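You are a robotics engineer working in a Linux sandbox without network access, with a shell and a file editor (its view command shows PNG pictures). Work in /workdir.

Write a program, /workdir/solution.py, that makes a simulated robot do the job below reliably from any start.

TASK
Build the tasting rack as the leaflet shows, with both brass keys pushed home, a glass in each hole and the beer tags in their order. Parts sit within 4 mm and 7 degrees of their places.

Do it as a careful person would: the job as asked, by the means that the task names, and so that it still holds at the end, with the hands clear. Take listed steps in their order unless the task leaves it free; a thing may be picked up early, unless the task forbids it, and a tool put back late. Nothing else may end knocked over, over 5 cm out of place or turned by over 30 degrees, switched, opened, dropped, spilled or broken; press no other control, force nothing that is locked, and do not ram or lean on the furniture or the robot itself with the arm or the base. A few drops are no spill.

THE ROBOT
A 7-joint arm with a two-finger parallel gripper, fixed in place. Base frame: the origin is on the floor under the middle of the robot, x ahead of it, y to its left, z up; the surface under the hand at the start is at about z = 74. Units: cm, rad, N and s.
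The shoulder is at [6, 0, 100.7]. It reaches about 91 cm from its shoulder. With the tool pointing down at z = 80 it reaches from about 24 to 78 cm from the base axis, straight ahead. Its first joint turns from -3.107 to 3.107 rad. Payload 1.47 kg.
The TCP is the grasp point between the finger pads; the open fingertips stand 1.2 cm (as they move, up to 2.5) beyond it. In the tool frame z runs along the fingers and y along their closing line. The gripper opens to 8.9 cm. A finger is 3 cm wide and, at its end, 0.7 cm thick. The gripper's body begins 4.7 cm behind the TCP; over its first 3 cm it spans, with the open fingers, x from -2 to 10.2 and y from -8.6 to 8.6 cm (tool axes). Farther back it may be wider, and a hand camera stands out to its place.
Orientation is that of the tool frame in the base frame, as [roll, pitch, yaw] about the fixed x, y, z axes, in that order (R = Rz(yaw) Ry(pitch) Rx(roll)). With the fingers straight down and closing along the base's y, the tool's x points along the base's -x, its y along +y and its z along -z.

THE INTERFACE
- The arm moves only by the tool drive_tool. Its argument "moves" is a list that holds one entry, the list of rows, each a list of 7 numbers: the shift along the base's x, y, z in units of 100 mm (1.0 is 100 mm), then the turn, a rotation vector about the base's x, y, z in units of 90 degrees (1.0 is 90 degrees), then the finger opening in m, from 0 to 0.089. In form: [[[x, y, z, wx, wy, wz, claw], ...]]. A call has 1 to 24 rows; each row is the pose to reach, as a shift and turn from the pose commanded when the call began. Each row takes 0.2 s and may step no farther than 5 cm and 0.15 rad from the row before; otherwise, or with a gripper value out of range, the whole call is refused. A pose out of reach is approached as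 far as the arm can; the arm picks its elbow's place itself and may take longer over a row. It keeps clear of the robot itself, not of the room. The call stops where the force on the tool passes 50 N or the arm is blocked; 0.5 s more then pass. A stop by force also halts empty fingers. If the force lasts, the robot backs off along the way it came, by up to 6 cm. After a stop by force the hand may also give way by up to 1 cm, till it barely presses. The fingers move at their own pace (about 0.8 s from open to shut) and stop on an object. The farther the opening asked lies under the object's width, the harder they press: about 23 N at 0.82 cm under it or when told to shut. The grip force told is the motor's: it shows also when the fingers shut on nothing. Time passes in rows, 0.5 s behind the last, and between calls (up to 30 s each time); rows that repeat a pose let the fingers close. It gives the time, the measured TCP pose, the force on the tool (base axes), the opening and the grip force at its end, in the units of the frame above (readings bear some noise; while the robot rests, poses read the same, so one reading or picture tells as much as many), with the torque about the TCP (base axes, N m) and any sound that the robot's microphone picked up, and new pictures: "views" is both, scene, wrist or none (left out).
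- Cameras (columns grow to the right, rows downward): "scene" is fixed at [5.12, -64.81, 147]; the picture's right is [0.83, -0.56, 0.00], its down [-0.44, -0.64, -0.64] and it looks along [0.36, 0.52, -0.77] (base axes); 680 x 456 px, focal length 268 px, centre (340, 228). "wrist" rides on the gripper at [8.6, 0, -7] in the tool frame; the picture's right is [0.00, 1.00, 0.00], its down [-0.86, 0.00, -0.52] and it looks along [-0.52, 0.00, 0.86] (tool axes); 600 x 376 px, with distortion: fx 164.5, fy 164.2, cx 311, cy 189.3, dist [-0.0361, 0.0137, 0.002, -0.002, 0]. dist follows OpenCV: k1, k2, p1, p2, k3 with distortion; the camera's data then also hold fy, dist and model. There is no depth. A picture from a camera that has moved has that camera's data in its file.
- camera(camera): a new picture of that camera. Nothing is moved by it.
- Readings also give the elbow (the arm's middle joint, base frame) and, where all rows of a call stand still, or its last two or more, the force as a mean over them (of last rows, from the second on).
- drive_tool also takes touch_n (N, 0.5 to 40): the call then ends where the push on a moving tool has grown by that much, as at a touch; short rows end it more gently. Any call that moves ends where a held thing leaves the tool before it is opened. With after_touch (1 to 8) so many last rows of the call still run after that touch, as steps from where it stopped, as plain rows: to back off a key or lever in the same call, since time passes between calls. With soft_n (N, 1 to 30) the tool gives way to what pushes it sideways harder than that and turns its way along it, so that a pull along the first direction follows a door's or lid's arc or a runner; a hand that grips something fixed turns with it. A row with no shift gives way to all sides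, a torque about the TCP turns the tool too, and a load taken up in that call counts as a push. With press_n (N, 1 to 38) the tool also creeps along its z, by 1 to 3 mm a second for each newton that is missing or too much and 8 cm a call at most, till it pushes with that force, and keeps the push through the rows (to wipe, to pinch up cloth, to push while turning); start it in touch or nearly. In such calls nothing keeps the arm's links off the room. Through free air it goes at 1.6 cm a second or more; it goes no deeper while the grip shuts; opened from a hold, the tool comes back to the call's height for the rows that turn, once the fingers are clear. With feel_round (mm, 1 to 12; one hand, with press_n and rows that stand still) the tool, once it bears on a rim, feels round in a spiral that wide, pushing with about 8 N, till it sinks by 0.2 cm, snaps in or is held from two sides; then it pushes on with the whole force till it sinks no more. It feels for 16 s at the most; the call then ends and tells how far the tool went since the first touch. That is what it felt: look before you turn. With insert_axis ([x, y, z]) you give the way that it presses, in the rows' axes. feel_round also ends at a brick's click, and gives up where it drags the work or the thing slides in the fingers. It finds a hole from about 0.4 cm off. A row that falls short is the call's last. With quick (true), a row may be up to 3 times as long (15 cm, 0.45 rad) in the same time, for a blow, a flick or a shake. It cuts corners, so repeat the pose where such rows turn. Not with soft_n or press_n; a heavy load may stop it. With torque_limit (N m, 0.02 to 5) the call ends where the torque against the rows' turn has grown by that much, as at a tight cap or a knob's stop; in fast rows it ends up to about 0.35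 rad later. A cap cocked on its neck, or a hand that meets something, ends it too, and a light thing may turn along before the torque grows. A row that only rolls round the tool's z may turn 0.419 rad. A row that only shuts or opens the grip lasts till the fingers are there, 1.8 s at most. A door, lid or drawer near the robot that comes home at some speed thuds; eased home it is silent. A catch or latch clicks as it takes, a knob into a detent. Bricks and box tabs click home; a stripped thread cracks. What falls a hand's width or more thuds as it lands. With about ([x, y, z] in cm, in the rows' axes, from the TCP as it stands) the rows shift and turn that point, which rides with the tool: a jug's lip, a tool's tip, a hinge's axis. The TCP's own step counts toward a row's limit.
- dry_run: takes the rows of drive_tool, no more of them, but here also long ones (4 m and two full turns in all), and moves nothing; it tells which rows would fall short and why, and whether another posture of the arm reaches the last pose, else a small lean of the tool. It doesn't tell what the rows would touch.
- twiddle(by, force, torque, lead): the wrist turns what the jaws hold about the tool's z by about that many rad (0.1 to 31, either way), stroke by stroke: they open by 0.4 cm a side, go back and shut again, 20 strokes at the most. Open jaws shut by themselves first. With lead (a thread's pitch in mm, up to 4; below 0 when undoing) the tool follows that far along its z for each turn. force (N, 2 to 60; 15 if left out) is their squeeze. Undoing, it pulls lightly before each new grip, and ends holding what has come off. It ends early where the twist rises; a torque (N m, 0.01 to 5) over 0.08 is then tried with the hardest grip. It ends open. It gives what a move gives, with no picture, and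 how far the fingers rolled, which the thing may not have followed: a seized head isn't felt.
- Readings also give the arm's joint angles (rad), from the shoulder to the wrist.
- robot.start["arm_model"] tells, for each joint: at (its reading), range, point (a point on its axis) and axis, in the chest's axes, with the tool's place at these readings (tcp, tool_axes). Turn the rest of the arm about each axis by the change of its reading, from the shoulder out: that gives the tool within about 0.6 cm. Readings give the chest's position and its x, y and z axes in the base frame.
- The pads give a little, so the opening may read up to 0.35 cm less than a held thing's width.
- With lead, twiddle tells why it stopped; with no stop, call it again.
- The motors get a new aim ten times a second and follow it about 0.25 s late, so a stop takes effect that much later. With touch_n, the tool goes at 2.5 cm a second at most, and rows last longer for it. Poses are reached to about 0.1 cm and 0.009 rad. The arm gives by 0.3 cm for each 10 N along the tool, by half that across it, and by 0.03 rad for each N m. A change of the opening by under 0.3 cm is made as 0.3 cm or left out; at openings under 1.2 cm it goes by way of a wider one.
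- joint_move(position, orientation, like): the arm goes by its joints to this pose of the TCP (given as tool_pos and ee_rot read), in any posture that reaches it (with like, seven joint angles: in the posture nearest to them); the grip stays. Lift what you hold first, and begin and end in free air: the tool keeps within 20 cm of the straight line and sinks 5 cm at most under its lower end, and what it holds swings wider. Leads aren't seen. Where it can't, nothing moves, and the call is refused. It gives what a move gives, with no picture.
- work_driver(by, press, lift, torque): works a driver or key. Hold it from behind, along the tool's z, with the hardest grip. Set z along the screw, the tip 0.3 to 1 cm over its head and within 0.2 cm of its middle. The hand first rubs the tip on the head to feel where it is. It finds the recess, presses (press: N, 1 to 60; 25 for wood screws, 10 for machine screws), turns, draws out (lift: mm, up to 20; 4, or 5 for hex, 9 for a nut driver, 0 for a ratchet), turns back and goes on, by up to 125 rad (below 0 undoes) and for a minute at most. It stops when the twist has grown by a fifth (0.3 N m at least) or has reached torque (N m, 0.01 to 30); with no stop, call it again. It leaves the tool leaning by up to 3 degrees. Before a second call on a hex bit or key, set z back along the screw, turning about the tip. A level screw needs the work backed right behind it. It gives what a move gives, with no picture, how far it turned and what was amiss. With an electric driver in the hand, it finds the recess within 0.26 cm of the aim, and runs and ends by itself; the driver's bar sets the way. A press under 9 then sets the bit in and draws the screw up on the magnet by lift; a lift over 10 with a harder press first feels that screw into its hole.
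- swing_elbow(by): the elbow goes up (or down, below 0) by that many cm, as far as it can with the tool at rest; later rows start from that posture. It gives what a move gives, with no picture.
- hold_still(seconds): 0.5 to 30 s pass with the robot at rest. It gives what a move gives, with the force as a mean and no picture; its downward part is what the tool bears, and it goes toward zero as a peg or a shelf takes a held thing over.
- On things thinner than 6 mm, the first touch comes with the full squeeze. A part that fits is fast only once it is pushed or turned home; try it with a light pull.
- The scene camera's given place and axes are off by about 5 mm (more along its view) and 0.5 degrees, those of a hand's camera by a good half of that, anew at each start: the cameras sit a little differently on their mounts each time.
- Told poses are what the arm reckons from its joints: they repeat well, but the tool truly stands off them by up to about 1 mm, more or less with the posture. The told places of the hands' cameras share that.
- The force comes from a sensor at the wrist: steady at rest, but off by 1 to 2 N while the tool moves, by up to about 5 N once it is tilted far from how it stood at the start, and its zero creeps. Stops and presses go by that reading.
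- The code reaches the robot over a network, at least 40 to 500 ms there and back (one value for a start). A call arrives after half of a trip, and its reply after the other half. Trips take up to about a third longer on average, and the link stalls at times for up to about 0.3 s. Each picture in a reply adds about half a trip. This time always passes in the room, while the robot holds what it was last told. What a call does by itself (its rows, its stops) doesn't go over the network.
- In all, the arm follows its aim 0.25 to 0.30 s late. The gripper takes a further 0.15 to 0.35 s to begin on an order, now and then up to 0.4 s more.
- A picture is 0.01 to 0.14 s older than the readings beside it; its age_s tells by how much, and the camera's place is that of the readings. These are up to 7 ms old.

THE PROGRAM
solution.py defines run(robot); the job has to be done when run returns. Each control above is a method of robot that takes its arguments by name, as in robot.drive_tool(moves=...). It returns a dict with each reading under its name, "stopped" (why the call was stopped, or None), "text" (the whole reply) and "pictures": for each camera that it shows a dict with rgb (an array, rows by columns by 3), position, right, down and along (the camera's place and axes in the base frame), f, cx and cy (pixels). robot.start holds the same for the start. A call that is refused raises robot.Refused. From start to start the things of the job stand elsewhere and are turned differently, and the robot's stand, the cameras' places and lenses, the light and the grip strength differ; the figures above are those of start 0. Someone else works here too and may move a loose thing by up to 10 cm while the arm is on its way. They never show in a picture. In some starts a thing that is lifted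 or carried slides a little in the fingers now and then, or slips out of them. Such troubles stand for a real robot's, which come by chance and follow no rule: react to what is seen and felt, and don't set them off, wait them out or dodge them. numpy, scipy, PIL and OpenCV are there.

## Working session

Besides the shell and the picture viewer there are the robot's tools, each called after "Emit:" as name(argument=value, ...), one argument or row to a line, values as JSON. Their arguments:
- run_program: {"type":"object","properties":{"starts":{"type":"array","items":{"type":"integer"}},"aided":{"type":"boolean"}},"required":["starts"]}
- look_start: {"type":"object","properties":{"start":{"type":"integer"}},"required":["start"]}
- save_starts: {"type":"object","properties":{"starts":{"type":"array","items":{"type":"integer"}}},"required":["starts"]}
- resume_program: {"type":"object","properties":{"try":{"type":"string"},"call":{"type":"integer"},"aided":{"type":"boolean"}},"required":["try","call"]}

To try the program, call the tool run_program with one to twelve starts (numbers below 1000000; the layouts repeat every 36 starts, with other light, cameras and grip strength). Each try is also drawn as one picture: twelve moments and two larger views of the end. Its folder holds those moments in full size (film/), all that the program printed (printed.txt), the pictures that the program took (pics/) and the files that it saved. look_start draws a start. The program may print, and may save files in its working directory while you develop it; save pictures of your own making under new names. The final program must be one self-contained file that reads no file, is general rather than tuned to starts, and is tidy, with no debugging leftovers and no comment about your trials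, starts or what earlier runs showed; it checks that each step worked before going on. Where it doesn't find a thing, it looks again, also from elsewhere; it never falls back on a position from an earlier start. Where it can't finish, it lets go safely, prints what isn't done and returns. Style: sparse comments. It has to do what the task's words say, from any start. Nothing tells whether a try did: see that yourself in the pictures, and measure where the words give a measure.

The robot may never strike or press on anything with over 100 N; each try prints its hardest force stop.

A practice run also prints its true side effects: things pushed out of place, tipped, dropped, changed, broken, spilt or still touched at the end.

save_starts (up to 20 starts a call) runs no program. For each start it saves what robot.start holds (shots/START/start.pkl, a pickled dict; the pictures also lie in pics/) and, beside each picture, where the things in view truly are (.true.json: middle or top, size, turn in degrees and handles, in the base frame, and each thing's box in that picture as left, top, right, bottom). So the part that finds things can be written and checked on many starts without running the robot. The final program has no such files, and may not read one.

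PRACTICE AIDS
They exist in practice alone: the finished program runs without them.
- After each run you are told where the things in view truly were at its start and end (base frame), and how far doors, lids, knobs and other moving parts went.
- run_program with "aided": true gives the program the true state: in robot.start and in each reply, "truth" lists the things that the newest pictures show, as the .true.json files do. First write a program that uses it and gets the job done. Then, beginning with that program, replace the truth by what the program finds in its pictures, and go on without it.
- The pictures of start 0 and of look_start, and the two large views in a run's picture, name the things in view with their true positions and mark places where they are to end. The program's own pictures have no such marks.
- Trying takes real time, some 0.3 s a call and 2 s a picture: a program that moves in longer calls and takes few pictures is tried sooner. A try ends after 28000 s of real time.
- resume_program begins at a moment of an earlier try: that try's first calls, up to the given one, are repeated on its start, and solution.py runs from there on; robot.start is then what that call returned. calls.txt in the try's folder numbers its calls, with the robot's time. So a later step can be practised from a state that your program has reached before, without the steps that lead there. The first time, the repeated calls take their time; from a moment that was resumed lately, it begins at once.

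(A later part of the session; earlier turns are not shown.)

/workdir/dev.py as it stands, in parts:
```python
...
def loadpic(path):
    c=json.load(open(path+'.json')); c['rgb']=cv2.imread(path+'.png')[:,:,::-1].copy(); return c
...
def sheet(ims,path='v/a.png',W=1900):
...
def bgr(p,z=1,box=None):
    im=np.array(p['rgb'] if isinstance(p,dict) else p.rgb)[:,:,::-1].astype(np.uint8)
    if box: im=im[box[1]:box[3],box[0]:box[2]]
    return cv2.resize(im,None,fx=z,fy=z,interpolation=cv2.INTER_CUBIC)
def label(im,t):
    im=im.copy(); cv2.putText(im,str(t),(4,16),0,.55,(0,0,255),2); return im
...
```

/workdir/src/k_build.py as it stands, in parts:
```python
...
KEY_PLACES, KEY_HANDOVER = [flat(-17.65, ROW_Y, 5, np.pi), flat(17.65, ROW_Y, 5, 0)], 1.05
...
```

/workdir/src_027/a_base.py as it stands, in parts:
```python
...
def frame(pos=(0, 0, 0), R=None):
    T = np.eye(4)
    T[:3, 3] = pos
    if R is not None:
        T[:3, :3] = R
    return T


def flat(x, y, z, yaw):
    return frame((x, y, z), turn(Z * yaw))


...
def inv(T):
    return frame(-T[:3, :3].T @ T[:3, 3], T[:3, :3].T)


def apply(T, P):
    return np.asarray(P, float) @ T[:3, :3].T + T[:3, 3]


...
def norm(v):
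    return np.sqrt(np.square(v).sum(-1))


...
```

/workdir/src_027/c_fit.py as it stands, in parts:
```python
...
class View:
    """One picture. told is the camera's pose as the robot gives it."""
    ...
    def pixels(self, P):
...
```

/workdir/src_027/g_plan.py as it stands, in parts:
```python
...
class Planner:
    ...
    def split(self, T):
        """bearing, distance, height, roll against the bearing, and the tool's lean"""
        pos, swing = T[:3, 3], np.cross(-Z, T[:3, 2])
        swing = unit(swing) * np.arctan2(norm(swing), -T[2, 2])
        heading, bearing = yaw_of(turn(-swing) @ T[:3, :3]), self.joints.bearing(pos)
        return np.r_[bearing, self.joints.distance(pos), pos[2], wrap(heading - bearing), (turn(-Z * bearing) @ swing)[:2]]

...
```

Emit:
run_program(
  starts=[1000,1001,1002,1003,1004,1005,1006,1007,1008,1009,1010,1011],
  aided=false,
)

```text
start 1000: the program ran to its end; ended at 515 s after 259 calls; force stops 0; side effects: none; picture: runs/028_start1000/film.png
truly, at the start (base frame, cm): flight paddle middle [43.6, 41.4, 75.1], turned -45.0 degrees; rack leg middle [9.0, 67.0, 78.9], turned -63.0 degrees; brass key middle [28.9, 39.1, 74.9], turned 127.0 degrees; rack leg middle [18.0, 71.5, 78.9], turned -63.0 degrees; brass key middle [52.6, -1.6, 74.9], turned -127.0 degrees; glass deck middle [21.6, 31.6, 74.6], turned 135.0 degrees; flight glass middle [49.4, 17.1, 78.8], turned 119.0 degrees; pilsner tag middle [20.4, 64.8, 76.6], turned -63.0 degrees; flight glass middle [70.1, -5.1, 78.8], turned 66.0 degrees; wheat tag middle [9.1, 59.2, 76.6], turned -63.0 degrees; flight glass middle [35.5, 31.0, 78.8], turned 151.0 degrees; pale ale tag middle [24.1, 66.7, 76.6], turned -63.0 degrees;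 flight glass middle [73.1, 13.9, 78.8], turned -18.0 degrees; amber tag middle [12.9, 61.1, 76.6], turned -63.0 degrees; flight glass middle [59.8, 15.8, 78.8], turned -61.0 degrees; stout tag middle [16.6, 63.0, 76.6], turned -63.0 degrees
truly, at the end (base frame, cm): flight paddle middle [43.6, 41.4, 75.0], turned -45.0 degrees; rack leg middle [55.0, 32.9, 79.4], turned -45.0 degrees; brass key middle [55.2, 32.7, 82.0], turned -45.0 degrees; rack leg middle [30.4, 57.5, 79.4], turned -45.0 degrees; brass key middle [30.2, 57.7, 82.0], turned 135.0 degrees; glass deck middle [42.7, 45.2, 80.5], turned -45.0 degrees; flight glass middle [47.1, 40.7, 80.9], turned 74.0 degrees; pilsner tag middle [29.4, 49.4, 77.0], turned -45.0 degrees; flight glass middle [38.3, 49.6, 80.9], turned -172.0 degrees; wheat tag middle [33.7, 45.0, 77.0], turned -45.0 degrees; flight glass middle [51.5, 36.5, 80.9], turned 76.0 degrees; pale ale tag middle [38.1, 40.7, 77.0], turned -46.0 degrees; flight glass middle [34.0, 53.9, 80.9], turned 73.0 degrees; amber tag middle [42.5, 36.2, 77.0], turned -45.0 degrees; flight glass middle [42.7, 45.3, 80.9], turned 44.0 degrees; stout tag middle [46.9, 31.9, 77.0], turned -45.0 degrees

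start 1001: the program ran to its end; ended at 613 s after 278 calls; force stops 0; side effects: none; picture: runs/028_start1001/film.png
truly, at the start (base frame, cm): flight paddle middle [43.1, -12.7, 75.1], turned -92.0 degrees; rack leg middle [41.6, 31.1, 78.9], turned -96.0 degrees; brass key middle [29.4, -32.8, 74.9], turned 96.0 degrees; rack leg middle [51.5, 30.0, 78.9], turned -96.0 degrees; brass key middle [59.7, -53.5, 74.9], turned -30.0 degrees; glass deck middle [26.5, 5.2, 74.6], turned -92.0 degrees; flight glass middle [27.9, -25.8, 78.8], turned -81.0 degrees; pilsner tag middle [50.0, 23.1, 76.6], turned -96.0 degrees; flight glass middle [45.1, -63.4, 78.8], turned 1.0 degrees; wheat tag middle [37.4, 24.5, 76.6], turned -96.0 degrees; flight glass middle [47.7, -47.3, 78.8], turned 163.0 degrees; pale ale tag middle [54.1, 22.7, 76.6], turned -96.0 degrees; flight glass middle [63.0, -42.8, 78.8], turned 80.0 degrees; amber tag middle [41.6, 24.1, 76.6], turned -96.0 degrees; flight glass middle [39.8, -54.0, 78.8], turned 78.0 degrees; stout tag middle [45.8, 23.6, 76.6], turned -96.0 degrees
truly, at the end (base frame, cm): flight paddle middle [43.1, -12.7, 75.0], turned -92.0 degrees; rack leg middle [44.6, -26.8, 79.4], turned -92.0 degrees; brass key middle [44.6, -27.0, 82.0], turned -92.0 degrees; rack leg middle [45.9, 7.9, 79.4], turned -92.0 degrees; brass key middle [45.9, 8.2, 82.0], turned 88.0 degrees; glass deck middle [45.3, -9.5, 80.5], turned 88.0 degrees; flight glass middle [44.8, -21.8, 80.9], turned -113.0 degrees; pilsner tag middle [39.3, 3.1, 77.0], turned -92.0 degrees; flight glass middle [45.8, 2.9, 80.9], turned 119.0 degrees; wheat tag middle [39.1, -3.1, 77.0], turned -92.0 degrees; flight glass middle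 [45.1, -15.7, 80.9], turned 131.0 degrees; pale ale tag middle [38.9, -9.2, 77.0], turned -92.0 degrees; flight glass middle [45.6, -3.3, 80.9], turned 33.0 degrees; amber tag middle [38.7, -15.4, 77.0], turned -92.0 degrees; flight glass middle [45.3, -9.5, 80.9], turned 60.0 degrees; stout tag middle [38.4, -21.6, 77.0], turned -92.0 degrees
Trouble: the deck slipped out of the fingers

start 1002: the program ran to its end; ended at 661 s after 333 calls; force stops 0; side effects: none; picture: runs/028_start1002/film.png
truly, at the start (base frame, cm): flight paddle middle [56.8, 0.2, 75.1], turned -92.0 degrees; rack leg middle [44.0, 42.9, 78.9], turned -104.0 degrees; brass key middle [51.2, -43.8, 74.9], turned 65.0 degrees; rack leg middle [53.6, 40.4, 78.9], turned -104.0 degrees; brass key middle [30.1, -9.8, 74.9], turned -101.0 degrees; glass deck middle [40.3, -1.6, 74.6], turned -85.0 degrees; flight glass middle [38.8, -26.0, 78.8], turned -178.0 degrees; pilsner tag middle [51.1, 33.8, 76.6], turned -104.0 degrees; flight glass middle [73.5, -35.3, 78.8], turned 168.0 degrees; wheat tag middle [38.9, 37.0, 76.6], turned -104.0 degrees; flight glass middle [43.3, -38.2, 78.8], turned 165.0 degrees; pale ale tag middle [55.2, 32.8, 76.6], turned -104.0 degrees; flight glass middle [32.1, -43.1, 78.8], turned 12.0 degrees; amber tag middle [43.0, 35.9, 76.6], turned -104.0 degrees; flight glass middle [70.2, -25.4, 78.8], turned 167.0 degrees; stout tag middle [47.1, 34.9, 76.6], turned -104.0 degrees
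truly, at the end (base frame, cm): flight paddle middle [56.8, 0.2, 75.0], turned -92.0 degrees; rack leg middle [58.4, -13.9, 79.4], turned -92.0 degrees; brass key middle [58.4, -14.2, 82.0], turned -92.0 degrees; rack leg middle [59.5, 20.8, 79.4], turned -92.0 degrees; brass key middle [59.6, 21.0, 82.1], turned 88.0 degrees; glass deck middle [59.0, 3.4, 80.5], turned -92.0 degrees; flight glass middle [58.6, -9.1, 80.9], turned 139.0 degrees; pilsner tag middle [52.9, 16.0, 77.0], turned -91.0 degrees; flight glass middle [59.3, 15.8, 80.9], turned -104.0 degrees; wheat tag middle [52.8, 9.8, 77.0], turned -91.0 degrees; flight glass middle [59.0, 3.4, 80.9], turned -77.0 degrees; pale ale tag middle [52.6, 3.6, 77.0], turned -92.0 degrees; flight glass middle [58.8, -2.8, 80.9], turned -4.0 degrees; amber tag middle [52.4, -2.6, 77.0], turned -92.0 degrees; flight glass middle [59.3, 9.6, 80.9], turned -104.0 degrees; stout tag middle [52.2, -8.8, 77.0], turned -92.0 degrees
Trouble: the deck slipped out of the fingers
Trouble: the glass has been moved

start 1003: the program ran to its end; ended at 538 s after 288 calls; force stops 0; side effects: none; picture: runs/028_start1003/film.png
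truly, at the start (base frame, cm): flight paddle middle [55.1, -4.7, 75.1], turned -95.0 degrees; rack leg middle [50.2, 33.9, 78.9], turned -99.0 degrees; brass key middle [52.0, -31.7, 74.9], turned 139.0 degrees; rack leg middle [60.1, 32.4, 78.9], turned -99.0 degrees; brass key middle [39.6, -39.7, 74.9], turned 179.0 degrees; glass deck middle [41.7, -4.1, 74.6], turned -89.0 degrees; flight glass middle [34.6, -31.6, 78.8], turned 12.0 degrees; pilsner tag middle [58.3, 25.6, 76.6], turned -99.0 degrees; flight glass middle [36.9, -46.4, 78.8], turned 66.0 degrees; wheat tag middle [45.8, 27.5, 76.6], turned -99.0 degrees; flight glass middle [31.5, -11.7, 78.8], turned -112.0 degrees; pale ale tag middle [62.4, 24.9, 76.6], turned -99.0 degrees; flight glass middle [59.6, -44.4, 78.8], turned 168.0 degrees; amber tag middle [50.0, 26.8, 76.6], turned -99.0 degrees; flight glass middle [61.7, -34.2, 78.8], turned -148.0 degrees; stout tag middle [54.1, 26.2, 76.6], turned -99.0 degrees
truly, at the end (base frame, cm): flight paddle middle [55.1, -4.7, 75.0], turned -96.0 degrees; rack leg middle [55.8, -18.9, 79.4], turned -96.0 degrees; brass key middle [55.7, -19.2, 82.0], turned -96.0 degrees; rack leg middle [59.1, 15.7, 79.4], turned -95.0 degrees; brass key middle [59.1, 16.0, 82.0], turned 85.0 degrees; glass deck middle [57.5, -1.6, 80.5], turned 85.0 degrees; flight glass middle [56.8, -7.8, 80.9], turned -24.0 degrees; pilsner tag middle [52.3, 11.4, 77.0], turned -96.0 degrees; flight glass middle [57.5, -1.6, 80.9], turned -164.0 degrees; wheat tag middle [51.6, 5.2, 77.0], turned -95.0 degrees; flight glass middle [56.2, -14.0, 80.9], turned -162.0 degrees; pale ale tag middle [51.0, -1.0, 77.0], turned -95.0 degrees; flight glass middle [58.7,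 10.9, 80.9], turned -92.0 degrees; amber tag middle [50.4, -7.1, 77.0], turned -96.0 degrees; flight glass middle [58.0, 4.7, 80.9], turned -48.0 degrees; stout tag middle [49.8, -13.3, 77.0], turned -95.0 degrees

start 1004: the program ran to its end; ended at 518 s after 272 calls; force stops 0; side effects: none; picture: runs/028_start1004/film.png
truly, at the start (base frame, cm): flight paddle middle [53.7, 6.0, 75.1], turned -103.0 degrees; rack leg middle [37.4, 48.4, 78.9], turned -67.0 degrees; brass key middle [44.8, -22.1, 74.9], turned -129.0 degrees; rack leg middle [46.6, 52.4, 78.9], turned -67.0 degrees; brass key middle [29.5, -1.9, 74.9], turned 102.0 degrees; glass deck middle [36.2, 14.3, 74.6], turned -88.0 degrees; flight glass middle [35.8, -31.2, 78.8], turned 0.0 degrees; pilsner tag middle [48.6, 45.7, 76.6], turned -67.0 degrees; flight glass middle [40.6, -40.5, 78.8], turned 77.0 degrees; wheat tag middle [37.1, 40.7, 76.6], turned -67.0 degrees; flight glass middle [75.4, -22.0, 78.8], turned -75.0 degrees; pale ale tag middle [52.5, 47.4, 76.6], turned -67.0 degrees; flight glass middle [58.3, -34.5, 78.8], turned 72.0 degrees; amber tag middle [40.9, 42.3, 76.6], turned -67.0 degrees; flight glass middle [37.6, -12.8, 78.8], turned 28.0 degrees; stout tag middle [44.8, 44.0, 76.6], turned -67.0 degrees
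truly, at the end (base frame, cm): flight paddle middle [53.7, 6.0, 75.0], turned -103.0 degrees; rack leg middle [52.5, -8.1, 79.4], turned -103.0 degrees; rack leg middle [60.2, 25.8, 79.4], turned -103.0 degrees; brass key middle [52.4, -8.3, 82.0], turned -103.0 degrees; glass deck middle [56.4, 8.8, 80.5], turned 77.0 degrees; flight glass middle [55.0, 2.7, 80.9], turned 107.0 degrees; pilsner tag middle [52.9, 22.3, 77.0], turned -103.0 degrees; flight glass middle [56.4, 8.9, 80.9], turned -176.0 degrees; wheat tag middle [51.5, 16.3, 77.0], turned -103.0 degrees; flight glass middle [59.1, 21.0, 80.9], turned -13.0 degrees; pale ale tag middle [50.1, 10.3, 77.0], turned -103.0 degrees; flight glass middle [57.8, 14.8, 80.9], turned 165.0 degrees; amber tag middle [48.8, 4.2, 77.0], turned -103.0 degrees; flight glass middle [53.6, -3.3, 80.9], turned 105.0 degrees; stout tag middle [47.4, -1.9, 77.0], turned -103.0 degrees; leaflet middle [79.5, 9.5, 87.3], turned -97.0 degrees

start 1005: the program ran to its end; ended at 555 s after 266 calls; force stops 0; side effects: none; picture: runs/028_start1005/film.png
truly, at the start (base frame, cm): flight paddle middle [55.9, -16.1, 75.1], turned -93.0 degrees; rack leg middle [38.6, 22.0, 78.9], turned -91.0 degrees; brass key middle [30.5, -16.1, 74.9], turned 178.0 degrees; rack leg middle [48.6, 21.9, 78.9], turned -91.0 degrees; brass key middle [66.0, -46.3, 74.9], turned -124.0 degrees; glass deck middle [40.3, -22.9, 74.6], turned -97.0 degrees; flight glass middle [39.9, -68.4, 78.8], turned -176.0 degrees; pilsner tag middle [47.7, 14.9, 76.6], turned -91.0 degrees; flight glass middle [32.2, -54.7, 78.8], turned 100.0 degrees; wheat tag middle [35.1, 15.1, 76.6], turned -91.0 degrees; flight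 glass middle [52.2, -47.6, 78.8], turned 2.0 degrees; pale ale tag middle [51.9, 14.8, 76.6], turned -91.0 degrees; flight glass middle [43.0, -56.7, 78.8], turned -141.0 degrees; amber tag middle [39.3, 15.0, 76.6], turned -91.0 degrees; flight glass middle [72.6, -38.3, 78.8], turned 15.0 degrees; stout tag middle [43.5, 15.0, 76.6], turned -91.0 degrees
truly, at the end (base frame, cm): flight paddle middle [55.9, -16.1, 75.0], turned -93.0 degrees; rack leg middle [57.2, -30.3, 79.4], turned -93.0 degrees; brass key middle [59.1, 4.7, 82.0], turned 87.0 degrees; rack leg middle [59.0, 4.5, 79.4], turned -93.0 degrees; brass key middle [57.2, -30.6, 82.0], turned -93.0 degrees; glass deck middle [58.1, -13.0, 80.5], turned 87.0 degrees; flight glass middle [58.6, -6.8, 80.9], turned 166.0 degrees; pilsner tag middle [52.3, -0.2, 77.0], turned -93.0 degrees; flight glass middle [57.4, -25.4, 80.9], turned 87.0 degrees; wheat tag middle [52.0, -6.4, 77.0], turned -93.0 degrees; flight glass middle [57.8, -19.3, 80.9], turned -31.0 degrees; pale ale tag middle [51.7, -12.5, 77.0], turned -93.0 degrees; flight glass middle [58.1, -13.0, 80.9], turned -154.0 degrees; amber tag middle [51.4, -18.7, 77.0], turned -93.0 degrees; flight glass middle [58.8, -0.5, 80.9], turned 102.0 degrees; stout tag middle [51.1, -24.9, 77.0], turned -93.0 degrees

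start 1006: the program ran to its end; ended at 513 s after 268 calls; force stops 0; side effects: none; picture: runs/028_start1006/film.png
truly, at the start (base frame, cm): flight paddle middle [47.2, 33.0, 75.1], turned -51.0 degrees; rack leg middle [21.8, 62.7, 78.9], turned -49.0 degrees; brass key middle [68.2, -14.9, 74.9], turned 50.0 degrees; rack leg middle [29.4, 69.3, 78.9], turned -49.0 degrees; brass key middle [31.5, 19.6, 74.9], turned 115.0 degrees; glass deck middle [36.8, 24.4, 74.6], turned -44.0 degrees; flight glass middle [61.6, -2.2, 78.8], turned -127.0 degrees; pilsner tag middle [33.4, 63.5, 76.6], turned -49.0 degrees; flight glass middle [80.8, 0.7, 78.8], turned 71.0 degrees; wheat tag middle [23.9, 55.2, 76.6], turned -49.0 degrees; flight glass middle [73.8, 18.6, 78.8], turned -167.0 degrees; pale ale tag middle [36.5, 66.2, 76.6], turned -49.0 degrees; flight glass middle [70.8, 4.7, 78.8], turned -2.0 degrees; amber tag middle [27.0, 57.9, 76.6], turned -49.0 degrees; flight glass middle [51.6, -0.6, 78.8], turned -31.0 degrees; stout tag middle [30.2, 60.7, 76.6], turned -49.0 degrees
truly, at the end (base frame, cm): flight paddle middle [47.3, 33.0, 75.0], turned -51.0 degrees; rack leg middle [57.8, 23.4, 79.4], turned -51.0 degrees; brass key middle [35.5, 50.4, 82.0], turned 129.0 degrees; rack leg middle [35.7, 50.2, 79.4], turned -51.0 degrees; brass key middle [58.0, 23.2, 82.0], turned -51.0 degrees; glass deck middle [46.8, 36.8, 80.5], turned 129.0 degrees; flight glass middle [50.8, 32.0, 80.9], turned -162.0 degrees; pilsner tag middle [33.8, 42.3, 77.0], turned -50.0 degrees; flight glass middle [38.9, 46.4, 80.9], turned 170.0 degrees; wheat tag middle [37.8, 37.5, 77.0], turned -51.0 degrees; flight glass middle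 [42.8, 41.6, 80.9], turned -67.0 degrees; pale ale tag middle [41.8, 32.7, 77.0], turned -51.0 degrees; flight glass middle [46.8, 36.9, 80.9], turned 112.0 degrees; amber tag middle [45.8, 27.9, 77.0], turned -51.0 degrees; flight glass middle [54.8, 27.2, 80.9], turned -67.0 degrees; stout tag middle [49.6, 23.2, 77.0], turned -51.0 degrees

start 1007: the program ran to its end; ended at 705 s after 334 calls; force stops 0; side effects: none; picture: runs/028_start1007/film.png
truly, at the start (base frame, cm): flight paddle middle [52.1, 31.8, 75.1], turned 140.0 degrees; rack leg middle [9.6, 49.4, 78.9], turned -19.0 degrees; brass key middle [51.7, -3.0, 74.9], turned 162.0 degrees; rack leg middle [12.8, 58.9, 78.9], turned -19.0 degrees; brass key middle [72.2, -4.5, 74.9], turned -161.0 degrees; glass deck middle [35.3, 21.0, 74.6], turned -39.0 degrees; flight glass middle [65.6, -11.9, 78.8], turned 53.0 degrees; pilsner tag middle [19.2, 55.8, 76.6], turned -19.0 degrees; flight glass middle [85.0, -1.5, 78.8], turned -166.0 degrees; wheat tag middle [15.1, 43.9, 76.6], turned -19.0 degrees; flight glass middle [58.3, 7.2, 78.8], turned -116.0 degrees; pale ale tag middle [20.5, 59.8, 76.6], turned -19.0 degrees; flight glass middle [77.9, 3.2, 78.8], turned -130.0 degrees; amber tag middle [16.5, 47.9, 76.6], turned -19.0 degrees; flight glass middle [87.3, 19.6, 78.8], turned 50.0 degrees; stout tag middle [17.8, 51.9, 76.6], turned -19.0 degrees
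truly, at the end (base frame, cm): flight paddle middle [52.1, 31.8, 75.0], turned 140.0 degrees; rack leg middle [40.0, 39.3, 79.4], turned 140.0 degrees; brass key middle [66.8, 16.8, 82.0], turned -40.0 degrees; rack leg middle [66.6, 17.0, 79.4], turned 140.0 degrees; brass key middle [39.8, 39.4, 82.0], turned 140.0 degrees; glass deck middle [53.3, 28.1, 80.5], turned -40.0 degrees; flight glass middle [48.5, 32.1, 80.9], turned 43.0 degrees; pilsner tag middle [66.9, 25.1, 77.0], turned 140.0 degrees; flight glass middle [58.1, 24.1, 80.9], turned 170.0 degrees; wheat tag middle [62.2, 29.1, 77.0], turned 140.0 degrees; flight glass middle [43.8, 36.1, 80.9], turned -156.0 degrees; pale ale tag middle [57.5, 33.1, 77.0], turned 140.0 degrees; flight glass middle [53.3, 28.1, 80.9], turned -156.0 degrees; amber tag middle [52.7, 37.0, 77.0], turned 140.0 degrees; flight glass middle [62.8, 20.2, 80.9], turned 25.0 degrees; stout tag middle [47.9, 41.0, 77.0], turned 140.0 degrees
Trouble: the key slipped out of the fingers

start 1008: the program ran to its end; ended at 552 s after 259 calls; force stops 0; side effects: none; picture: runs/028_start1008/film.png
truly, at the start (base frame, cm): flight paddle middle [46.3, 2.3, 75.1], turned -88.0 degrees; rack leg middle [45.8, 49.1, 78.9], turned -113.0 degrees; brass key middle [58.2, -7.0, 74.9], turned 56.0 degrees; rack leg middle [55.0, 45.2, 78.9], turned -113.0 degrees; brass key middle [35.6, -21.8, 74.9], turned 105.0 degrees; glass deck middle [30.2, 11.6, 74.6], turned -91.0 degrees; flight glass middle [46.2, -38.6, 78.8], turned -157.0 degrees; pilsner tag middle [51.5, 39.0, 76.6], turned -113.0 degrees; flight glass middle [26.7, -28.9, 78.8], turned 7.0 degrees; wheat tag middle [39.9, 44.0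, 76.6], turned -113.0 degrees; flight glass middle [48.3, -28.6, 78.8], turned -18.0 degrees; pale ale tag middle [55.4, 37.4, 76.6], turned -113.0 degrees; flight glass middle [70.0, -29.8, 78.8], turned -89.0 degrees; amber tag middle [43.8, 42.3, 76.6], turned -113.0 degrees; flight glass middle [61.2, -25.0, 78.8], turned 139.0 degrees; stout tag middle [47.7, 40.7, 76.6], turned -113.0 degrees
truly, at the end (base frame, cm): flight paddle middle [46.3, 2.3, 75.0], turned -88.0 degrees; rack leg middle [48.8, -11.6, 79.4], turned -88.0 degrees; brass key middle [47.6, 23.4, 82.0], turned 92.0 degrees; rack leg middle [47.5, 23.1, 79.4], turned -88.0 degrees; brass key middle [48.8, -11.9, 82.0], turned -88.0 degrees; glass deck middle [48.2, 5.7, 80.5], turned 92.0 degrees; flight glass middle [48.2, 5.8, 80.9], turned -35.0 degrees; pilsner tag middle [41.3, 17.9, 77.0], turned -88.0 degrees; flight glass middle [48.7, -6.7, 80.9], turned -6.0 degrees; wheat tag middle [41.6, 11.7, 77.0], turned -88.0 degrees; flight glass middle [48.4, -0.5, 80.9], turned -61.0 degrees; pale ale tag middle [41.8, 5.4, 77.0], turned -88.0 degrees; flight glass middle [47.7, 18.2, 80.9], turned 4.0 degrees; amber tag middle [42.0, -0.7, 77.0], turned -88.0 degrees; flight glass middle [48.0, 11.9, 80.9], turned -114.0 degrees; stout tag middle [42.3, -6.9, 77.0], turned -88.0 degrees

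start 1009: the program ran to its end; ended at 682 s after 348 calls; force stops 0; side effects: none; picture: runs/028_start1009/film.png
truly, at the start (base frame, cm): flight paddle middle [62.9, -8.5, 75.1], turned -85.0 degrees; rack leg middle [54.4, 32.3, 78.9], turned -105.0 degrees; brass key middle [49.9, -47.2, 74.9], turned 15.0 degrees; rack leg middle [64.0, 29.8, 78.9], turned -105.0 degrees; brass key middle [40.6, -39.3, 74.9], turned -6.0 degrees; glass deck middle [49.4, -4.9, 74.6], turned -89.0 degrees; flight glass middle [48.0, -30.2, 78.8], turned -52.0 degrees; pilsner tag middle [61.4, 23.2, 76.6], turned -105.0 degrees; flight glass middle [58.4, -42.8, 78.8], turned 36.0 degrees; wheat tag middle [49.3, 26.5, 76.6], turned -105.0 degrees; flight glass middle [49.7, -38.9, 78.8], turned 26.0 degrees; pale ale tag middle [65.5, 22.1, 76.6], turned -105.0 degrees; flight glass middle [79.5, -32.8, 78.8], turned 54.0 degrees; amber tag middle [53.3, 25.4, 76.6], turned -105.0 degrees; flight glass middle [42.9, -51.0, 78.8], turned 73.0 degrees; stout tag middle [57.4, 24.3, 76.6], turned -105.0 degrees
truly, at the end (base frame, cm): flight paddle middle [62.9, -8.5, 75.0], turned -85.0 degrees; rack leg middle [66.3, -22.4, 79.4], turned -85.0 degrees; brass key middle [66.3, -22.7, 82.0], turned -85.0 degrees; rack leg middle [63.0, 12.2, 79.4], turned -85.0 degrees; brass key middle [63.0, 12.4, 82.1], turned 95.0 degrees; glass deck middle [64.7, -5.1, 80.5], turned 95.0 degrees; flight glass middle [65.8, -17.5, 80.9], turned -88.0 degrees; pilsner tag middle [57.1, 6.7, 77.0], turned -85.0 degrees; flight glass middle [64.1, 0.9, 80.9], turned 8.0 degrees; wheat tag middle [57.6, 0.5, 77.0], turned -85.0 degrees; flight glass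 middle [65.2, -11.3, 80.9], turned 1.0 degrees; pale ale tag middle [58.3, -5.6, 77.0], turned -85.0 degrees; flight glass middle [63.6, 7.2, 80.9], turned 141.0 degrees; amber tag middle [58.8, -11.9, 77.0], turned -85.0 degrees; flight glass middle [64.7, -5.1, 80.9], turned 65.0 degrees; stout tag middle [59.4, -18.0, 77.0], turned -84.0 degrees
Trouble: the pilsner tag slipped out of the fingers
Trouble: the glass slipped out of the fingers

start 1010: the program ran to its end; ended at 681 s after 310 calls; force stops 0; side effects: none; picture: runs/028_start1010/film.png
truly, at the start (base frame, cm): flight paddle middle [55.0, 24.3, 75.1], turned 140.0 degrees; rack leg middle [27.6, 49.3, 78.9], turned -48.0 degrees; brass key middle [85.9, 13.0, 74.9], turned 15.0 degrees; rack leg middle [35.1, 56.0, 78.9], turned -48.0 degrees; brass key middle [74.4, -7.7, 74.9], turned -100.0 degrees; glass deck middle [32.5, 28.0, 74.6], turned -45.0 degrees; flight glass middle [34.2, 13.8, 78.8], turned 15.0 degrees; pilsner tag middle [39.2, 50.3, 76.6], turned -48.0 degrees; flight glass middle [64.4, -6.8, 78.8], turned 103.0 degrees; wheat tag middle [29.8, 41.9, 76.6], turned -48.0 degrees; flight glass middle [69.6, -15.3, 78.8], turned 140.0 degrees; pale ale tag middle [42.3, 53.1, 76.6], turned -48.0 degrees; flight glass middle [88.1, -0.1, 78.8], turned -17.0 degrees; amber tag middle [32.9, 44.7, 76.6], turned -48.0 degrees; flight glass middle [77.5, 3.1, 78.8], turned 63.0 degrees; stout tag middle [36.0, 47.5, 76.6], turned -48.0 degrees
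truly, at the end (base frame, cm): flight paddle middle [55.0, 24.3, 75.0], turned 140.0 degrees; rack leg middle [43.0, 31.9, 79.4], turned 140.0 degrees; brass key middle [42.8, 32.1, 82.0], turned 140.0 degrees; rack leg middle [69.5, 9.4, 79.4], turned 140.0 degrees; glass deck middle [56.3, 20.7, 80.5], turned -40.0 degrees; flight glass middle [47.0, 28.6, 80.9], turned -40.0 degrees; pilsner tag middle [69.8, 17.5, 77.0], turned 140.0 degrees; flight glass middle [51.6, 24.7, 80.9], turned 78.0 degrees; wheat tag middle [65.1, 21.5, 77.0], turned 140.0 degrees; flight glass middle [56.5, 20.5, 80.9], turned 129.0 degrees; pale ale tag middle [60.4, 25.5, 77.0], turned 140.0 degrees; flight glass middle [65.8, 12.6, 80.9], turned -41.0 degrees; amber tag middle [55.7, 29.5, 77.0], turned 140.0 degrees; flight glass middle [61.2, 16.6, 80.9], turned 37.0 degrees; stout tag middle [50.9, 33.6, 77.0], turned 140.0 degrees; slotted block middle [34.0, 49.7, 74.8], turned -48.0 degrees

start 1011: the program ran to its end; ended at 675 s after 286 calls; force stops 0; side effects: none; picture: runs/028_start1011/film.png
truly, at the start (base frame, cm): flight paddle middle [47.9, 0.3, 75.1], turned -86.0 degrees; rack leg middle [50.8, 43.4, 78.9], turned -88.0 degrees; brass key middle [37.3, -31.6, 74.9], turned -101.0 degrees; rack leg middle [60.8, 43.8, 78.9], turned -88.0 degrees; brass key middle [54.6, -32.0, 74.9], turned -161.0 degrees; glass deck middle [33.8, 3.7, 74.6], turned -90.0 degrees; flight glass middle [25.0, -11.3, 78.8], turned -80.0 degrees; pilsner tag middle [60.3, 36.8, 76.6], turned -88.0 degrees; flight glass middle [25.1, -19.2, 78.8], turned 113.0 degrees; wheat tag middle [47.7, 36.2, 76.6], turned -88.0 degrees; flight glass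 middle [45.3, -32.6, 78.8], turned -160.0 degrees; pale ale tag middle [64.5, 37.0, 76.6], turned -88.0 degrees; flight glass middle [61.3, -21.0, 78.8], turned 173.0 degrees; amber tag middle [51.9, 36.4, 76.6], turned -88.0 degrees; flight glass middle [44.8, -46.0, 78.8], turned -36.0 degrees; stout tag middle [56.1, 36.6, 76.6], turned -88.0 degrees
truly, at the end (base frame, cm): flight paddle middle [47.9, 0.3, 75.0], turned -86.0 degrees; rack leg middle [50.9, -13.6, 79.4], turned -86.0 degrees; brass key middle [50.9, -13.8, 82.0], turned -86.0 degrees; rack leg middle [48.5, 21.1, 79.4], turned -86.0 degrees; brass key middle [48.5, 21.4, 82.0], turned 94.0 degrees; glass deck middle [49.7, 3.7, 80.5], turned 94.0 degrees; flight glass middle [50.6, -8.6, 80.9], turned -122.0 degrees; pilsner tag middle [42.5, 15.7, 77.0], turned -86.0 degrees; flight glass middle [50.2, -2.5, 80.9], turned 87.0 degrees; wheat tag middle [42.9, 9.4, 77.0], turned -86.0 degrees; flight glass middle [49.7, 3.8, 80.9], turned -36.0 degrees; pale ale tag middle [43.3, 3.3, 77.0], turned -86.0 degrees; flight glass middle [49.3, 9.9, 80.9], turned -93.0 degrees; amber tag middle [43.8, -2.9, 77.0], turned -86.0 degrees; flight glass middle [49.0, 16.1, 80.9], turned 74.0 degrees; stout tag middle [44.2, -9.1, 77.0], turned -86.0 degrees
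```

```bash
cd /workdir && cat > m28.py <<'E'
import numpy as np
# paddle x y yaw | legs | keys | deck | glasses | tags in beer order
D={1000:"43.6 41.4 -45|55.0 32.9 30.4 57.5|55.2 32.7 30.2 57.7|42.7 45.2|47.1 40.7 38.3 49.6 51.5 36.5 34.0 53.9 42.7 45.3|29.4 49.4 33.7 45.0 38.1 40.7 42.5 36.2 46.9 31.9",
1001:"43.1 -12.7 -92|44.6 -26.8 45.9 7.9|44.6 -27.0 45.9 8.2|45.3 -9.5|44.8 -21.8 45.8 2.9 45.1 -15.7 45.6 -3.3 45.3 -9.5|39.3 3.1 39.1 -3.1 38.9 -9.2 38.7 -15.4 38.4 -21.6",
1002:"56.8 0.2 -92|58.4 -13.9 59.5 20.8|58.4 -14.2 59.6 21.0|59.0 3.4|58.6 -9.1 59.3 15.8 59.0 3.4 58.8 -2.8 59.3 9.6|52.9 16.0 52.8 9.8 52.6 3.6 52.4 -2.6 52.2 -8.8",
1003:"55.1 -4.7 -96|55.8 -18.9 59.1 15.7|55.7 -19.2 59.1 16.0|57.5 -1.6|56.8 -7.8 57.5 -1.6 56.2 -14.0 58.7 10.9 58.0 4.7|52.3 11.4 51.6 5.2 51.0 -1.0 50.4 -7.1 49.8 -13.3",
1004:"53.7 6.0 -103|52.5 -8.1 60.2 25.8|52.4 -8.3|56.4 8.8|55.0 2.7 56.4 8.9 59.1 21.0 57.8 14.8 53.6 -3.3|52.9 22.3 51.5 16.3 50.1 10.3 48.8 4.2 47.4 -1.9",
1005:"55.9 -16.1 -93|57.2 -30.3 59.0 4.5|59.1 4.7 57.2 -30.6|58.1 -13.0|58.6 -6.8 57.4 -25.4 57.8 -19.3 58.1 -13.0 58.8 -0.5|52.3 -0.2 52.0 -6.4 51.7 -12.5 51.4 -18.7 51.1 -24.9",
1006:"47.3 33.0 -51|57.8 23.4 35.7 50.2|35.5 50.4 58.0 23.2|46.8 36.8|50.8 32.0 38.9 46.4 42.8 41.6 46.8 36.9 54.8 27.2|33.8 42.3 37.8 37.5 41.8 32.7 45.8 27.9 49.6 23.2",
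1007:"52.1 31.8 140|40.0 39.3 66.6 17.0|66.8 16.8 39.8 39.4|53.3 28.1|48.5 32.1 58.1 24.1 43.8 36.1 53.3 28.1 62.8 20.2|66.9 25.1 62.2 29.1 57.5 33.1 52.7 37.0 47.9 41.0",
1008:"46.3 2.3 -88|48.8 -11.6 47.5 23.1|47.6 23.4 48.8 -11.9|48.2 5.7|48.2 5.8 48.7 -6.7 48.4 -0.5 47.7 18.2 48.0 11.9|41.3 17.9 41.6 11.7 41.8 5.4 42.0 -0.7 42.3 -6.9",
1009:"62.9 -8.5 -85|66.3 -22.4 63.0 12.2|66.3 -22.7 63.0 12.4|64.7 -5.1|65.8 -17.5 64.1 0.9 65.2 -11.3 63.6 7.2 64.7 -5.1|57.1 6.7 57.6 0.5 58.3 -5.6 58.8 -11.9 59.4 -18.0",
1010:"55.0 24.3 140|43.0 31.9 69.5 9.4|42.8 32.1|56.3 20.7|47.0 28.6 51.6 24.7 56.5 20.5 65.8 12.6 61.2 16.6|69.8 17.5 65.1 21.5 60.4 25.5 55.7 29.5 50.9 33.6",
1011:"47.9 0.3 -86|50.9 -13.6 48.5 21.1|50.9 -13.8 48.5 21.4|49.7 3.7|50.6 -8.6 50.2 -2.5 49.7 3.8 49.3 9.9 49.0 16.1|42.5 15.7 42.9 9.4 43.3 3.3 43.8 -2.9 44.2 -9.1"}
def check(D):
  for s,t in D.items():
    g=[np.array(p.split(),float) for p in t.split('|')]; c,yaw=g[0][:2],np.radians(g[0][2]); legs,keys,deck,gl,tags=[a.reshape(-1,2) for a in g[1:]]
    d=legs[0]-legs[1]; a=np.arctan2(d[1],d[0]); yaw+=np.clip((a-yaw+np.pi/2)%np.pi-np.pi/2,-.009,.009)
    R=np.array([[np.cos(yaw),-np.sin(yaw)],[np.sin(yaw),np.cos(yaw)]]); loc=lambda P:(P-c)@R+[3.3,0]
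    near=lambda P,W:np.linalg.norm(loc(P)[:,None]-np.array(W),axis=2).min(1).max(); X=6.2*np.arange(-2,3)
    print(s,'legs %.2f keys(%d) %.2f deck %.2f glasses %.2f tags %.2f'%(near(legs,[(-17.4,2),(17.4,2)]),len(keys),near(keys,[(-17.65,2),(17.65,2)]),near(deck,[(0,2)]),max(near(gl,[(x,2) for x in X]),np.abs(np.sort(loc(gl)[:,0])-X).max()),np.linalg.norm(loc(tags)-np.c_[X,[-4.4]*5],axis=1).max()))
if __name__=='__main__': check(D)
E
python3 m28.py; ls runs/028_start1004/pics | tail -8; ls runs/028_start1010/pics | tail -6; ls runs/028_start1004/film
```

```text
1000 legs 0.06 keys(2) 0.07 deck 0.06 glasses 0.15 tags 0.10
1001 legs 0.07 keys(2) 0.12 deck 0.08 glasses 0.15 tags 0.11
1002 legs 0.07 keys(2) 0.16 deck 0.10 glasses 0.20 tags 0.10
1003 legs 0.06 keys(2) 0.04 deck 0.09 glasses 0.20 tags 0.09
1004 legs 0.10 keys(1) 0.15 deck 0.03 glasses 0.14 tags 0.11
1005 legs 0.05 keys(2) 0.12 deck 0.10 glasses 0.23 tags 0.09
1006 legs 0.05 keys(2) 0.04 deck 0.06 glasses 0.18 tags 0.12
1007 legs 0.08 keys(2) 0.09 deck 0.06 glasses 0.10 tags 0.07
1008 legs 0.12 keys(2) 0.12 deck 0.04 glasses 0.14 tags 0.09
1009 legs 0.12 keys(2) 0.18 deck 0.14 glasses 0.27 tags 0.10
1010 legs 0.04 keys(1) 0.05 deck 0.10 glasses 0.31 tags 0.07
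1011 legs 0.04 keys(2) 0.08 deck 0.04 glasses 0.19 tags 0.09
303_wrist.json
303_wrist.png
309_wrist.json
309_wrist.png
311_wrist.json
311_wrist.png
314_wrist.json
314_wrist.png
350_wrist.json
350_wrist.png
353_wrist.json
353_wrist.png
356_wrist.json
356_wrist.png
00_0s.png
01_31s.png
02_61s.png
03_87s.png
04_114s.png
05_147s.png
06_174s.png
07_225s.png
08_284s.png
09_355s.png
10_440s.png
11_518s.png
```

View /workdir/runs/028_start1004/film.png

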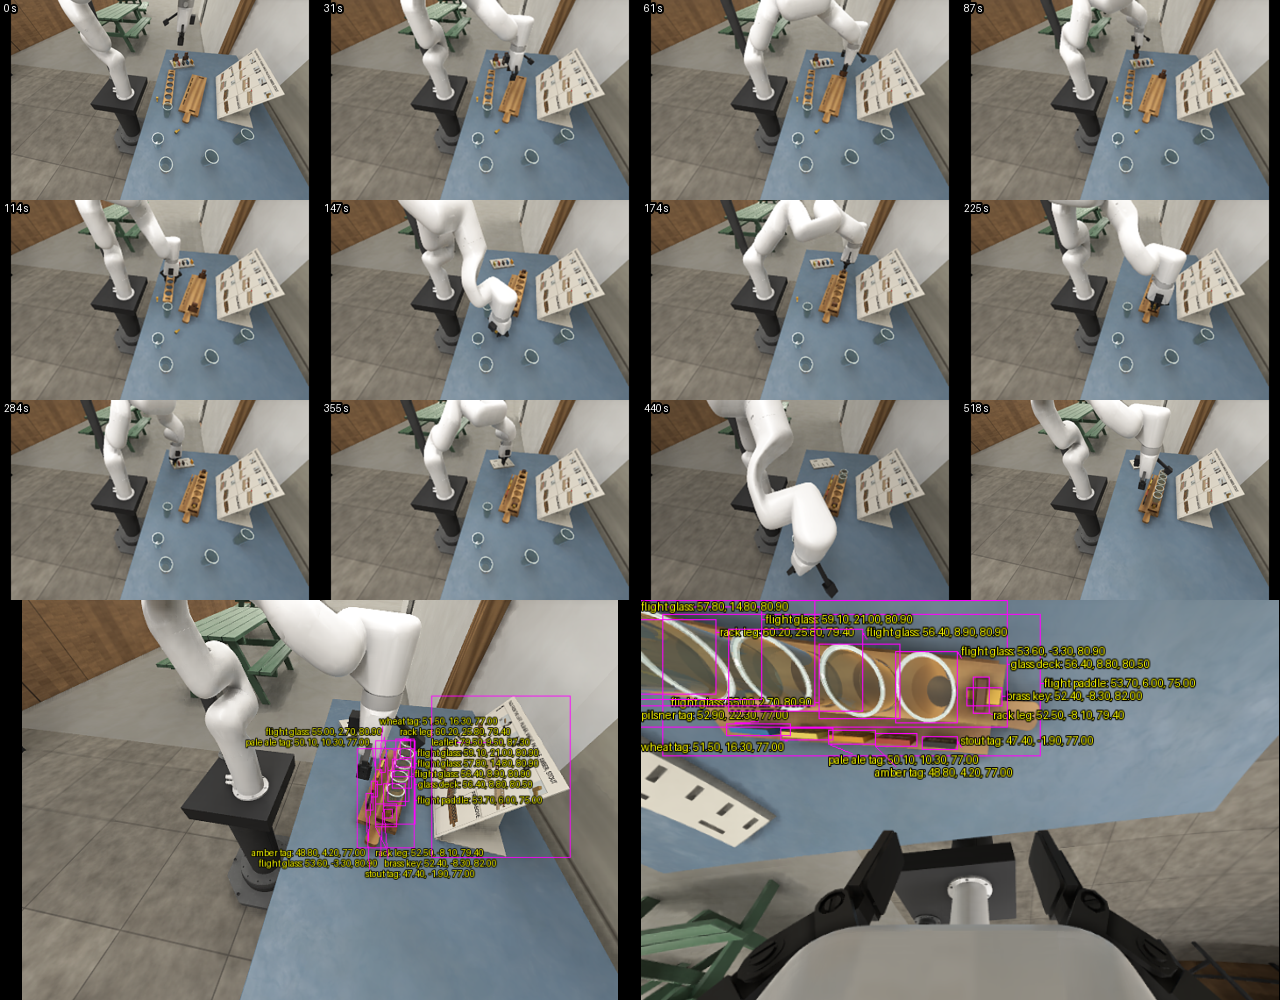

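```bash
cd /workdir && cat > q44.py <<'E'
exec(open('/workdir/dev.py').read())
def key_crops(run_name,c,yaw):
    P=flat(c[0],c[1],76.1,np.radians(yaw))@frame((-3.3,0,0)); ims=[]
    files=sorted(glob.glob(f'runs/{run_name}/pics/*_wrist.png'),key=lambda f:int(os.path.basename(f).split('_')[0]))[-2:]
    for f,place in zip(files,KEY_PLACES):
        p=loadpic(f[:-4]); v=View(p,8.89); u=v.pixels(apply(inv(v.pose),[(P@place)[:3,3]+Z]))[0].astype(int)
        ims.append(label(bgr(p,6,(max(u[0]-38,0),max(u[1]-30,0),u[0]+38,u[1]+30)),run_name[4:]+' '+os.path.basename(f)[:3]))
    return ims
if __name__=='__main__':
    sheet(key_crops('028_start1004',(53.7,6.0),-103)+key_crops('028_start1010',(55.0,24.3),140),'v/keys.png')
E
OMP_NUM_THREADS=1 python3 q44.py
```

```text
(no output)
```

View /workdir/v/keys.png

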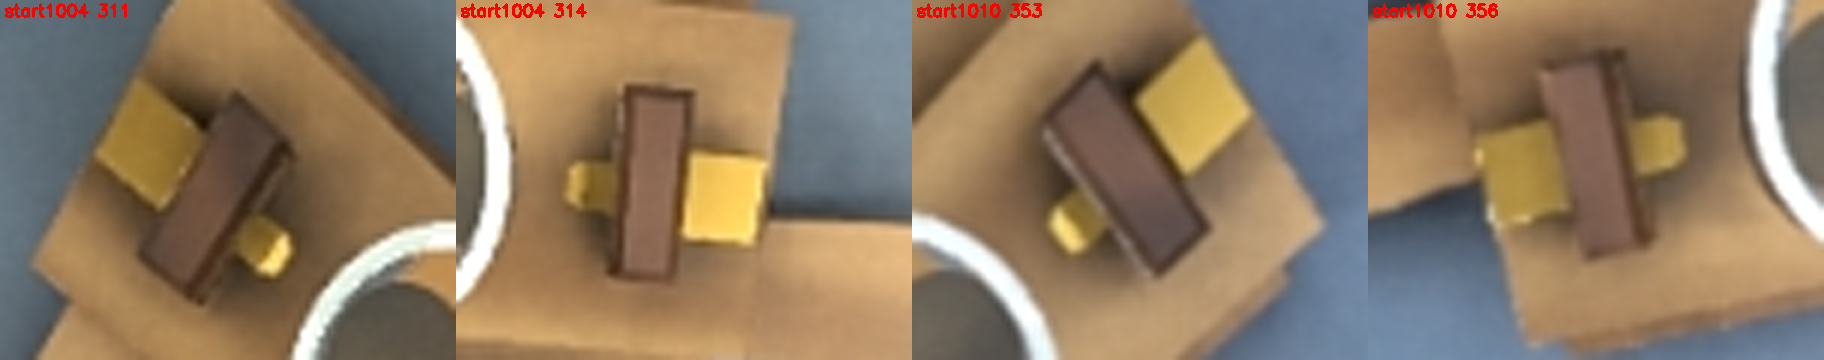

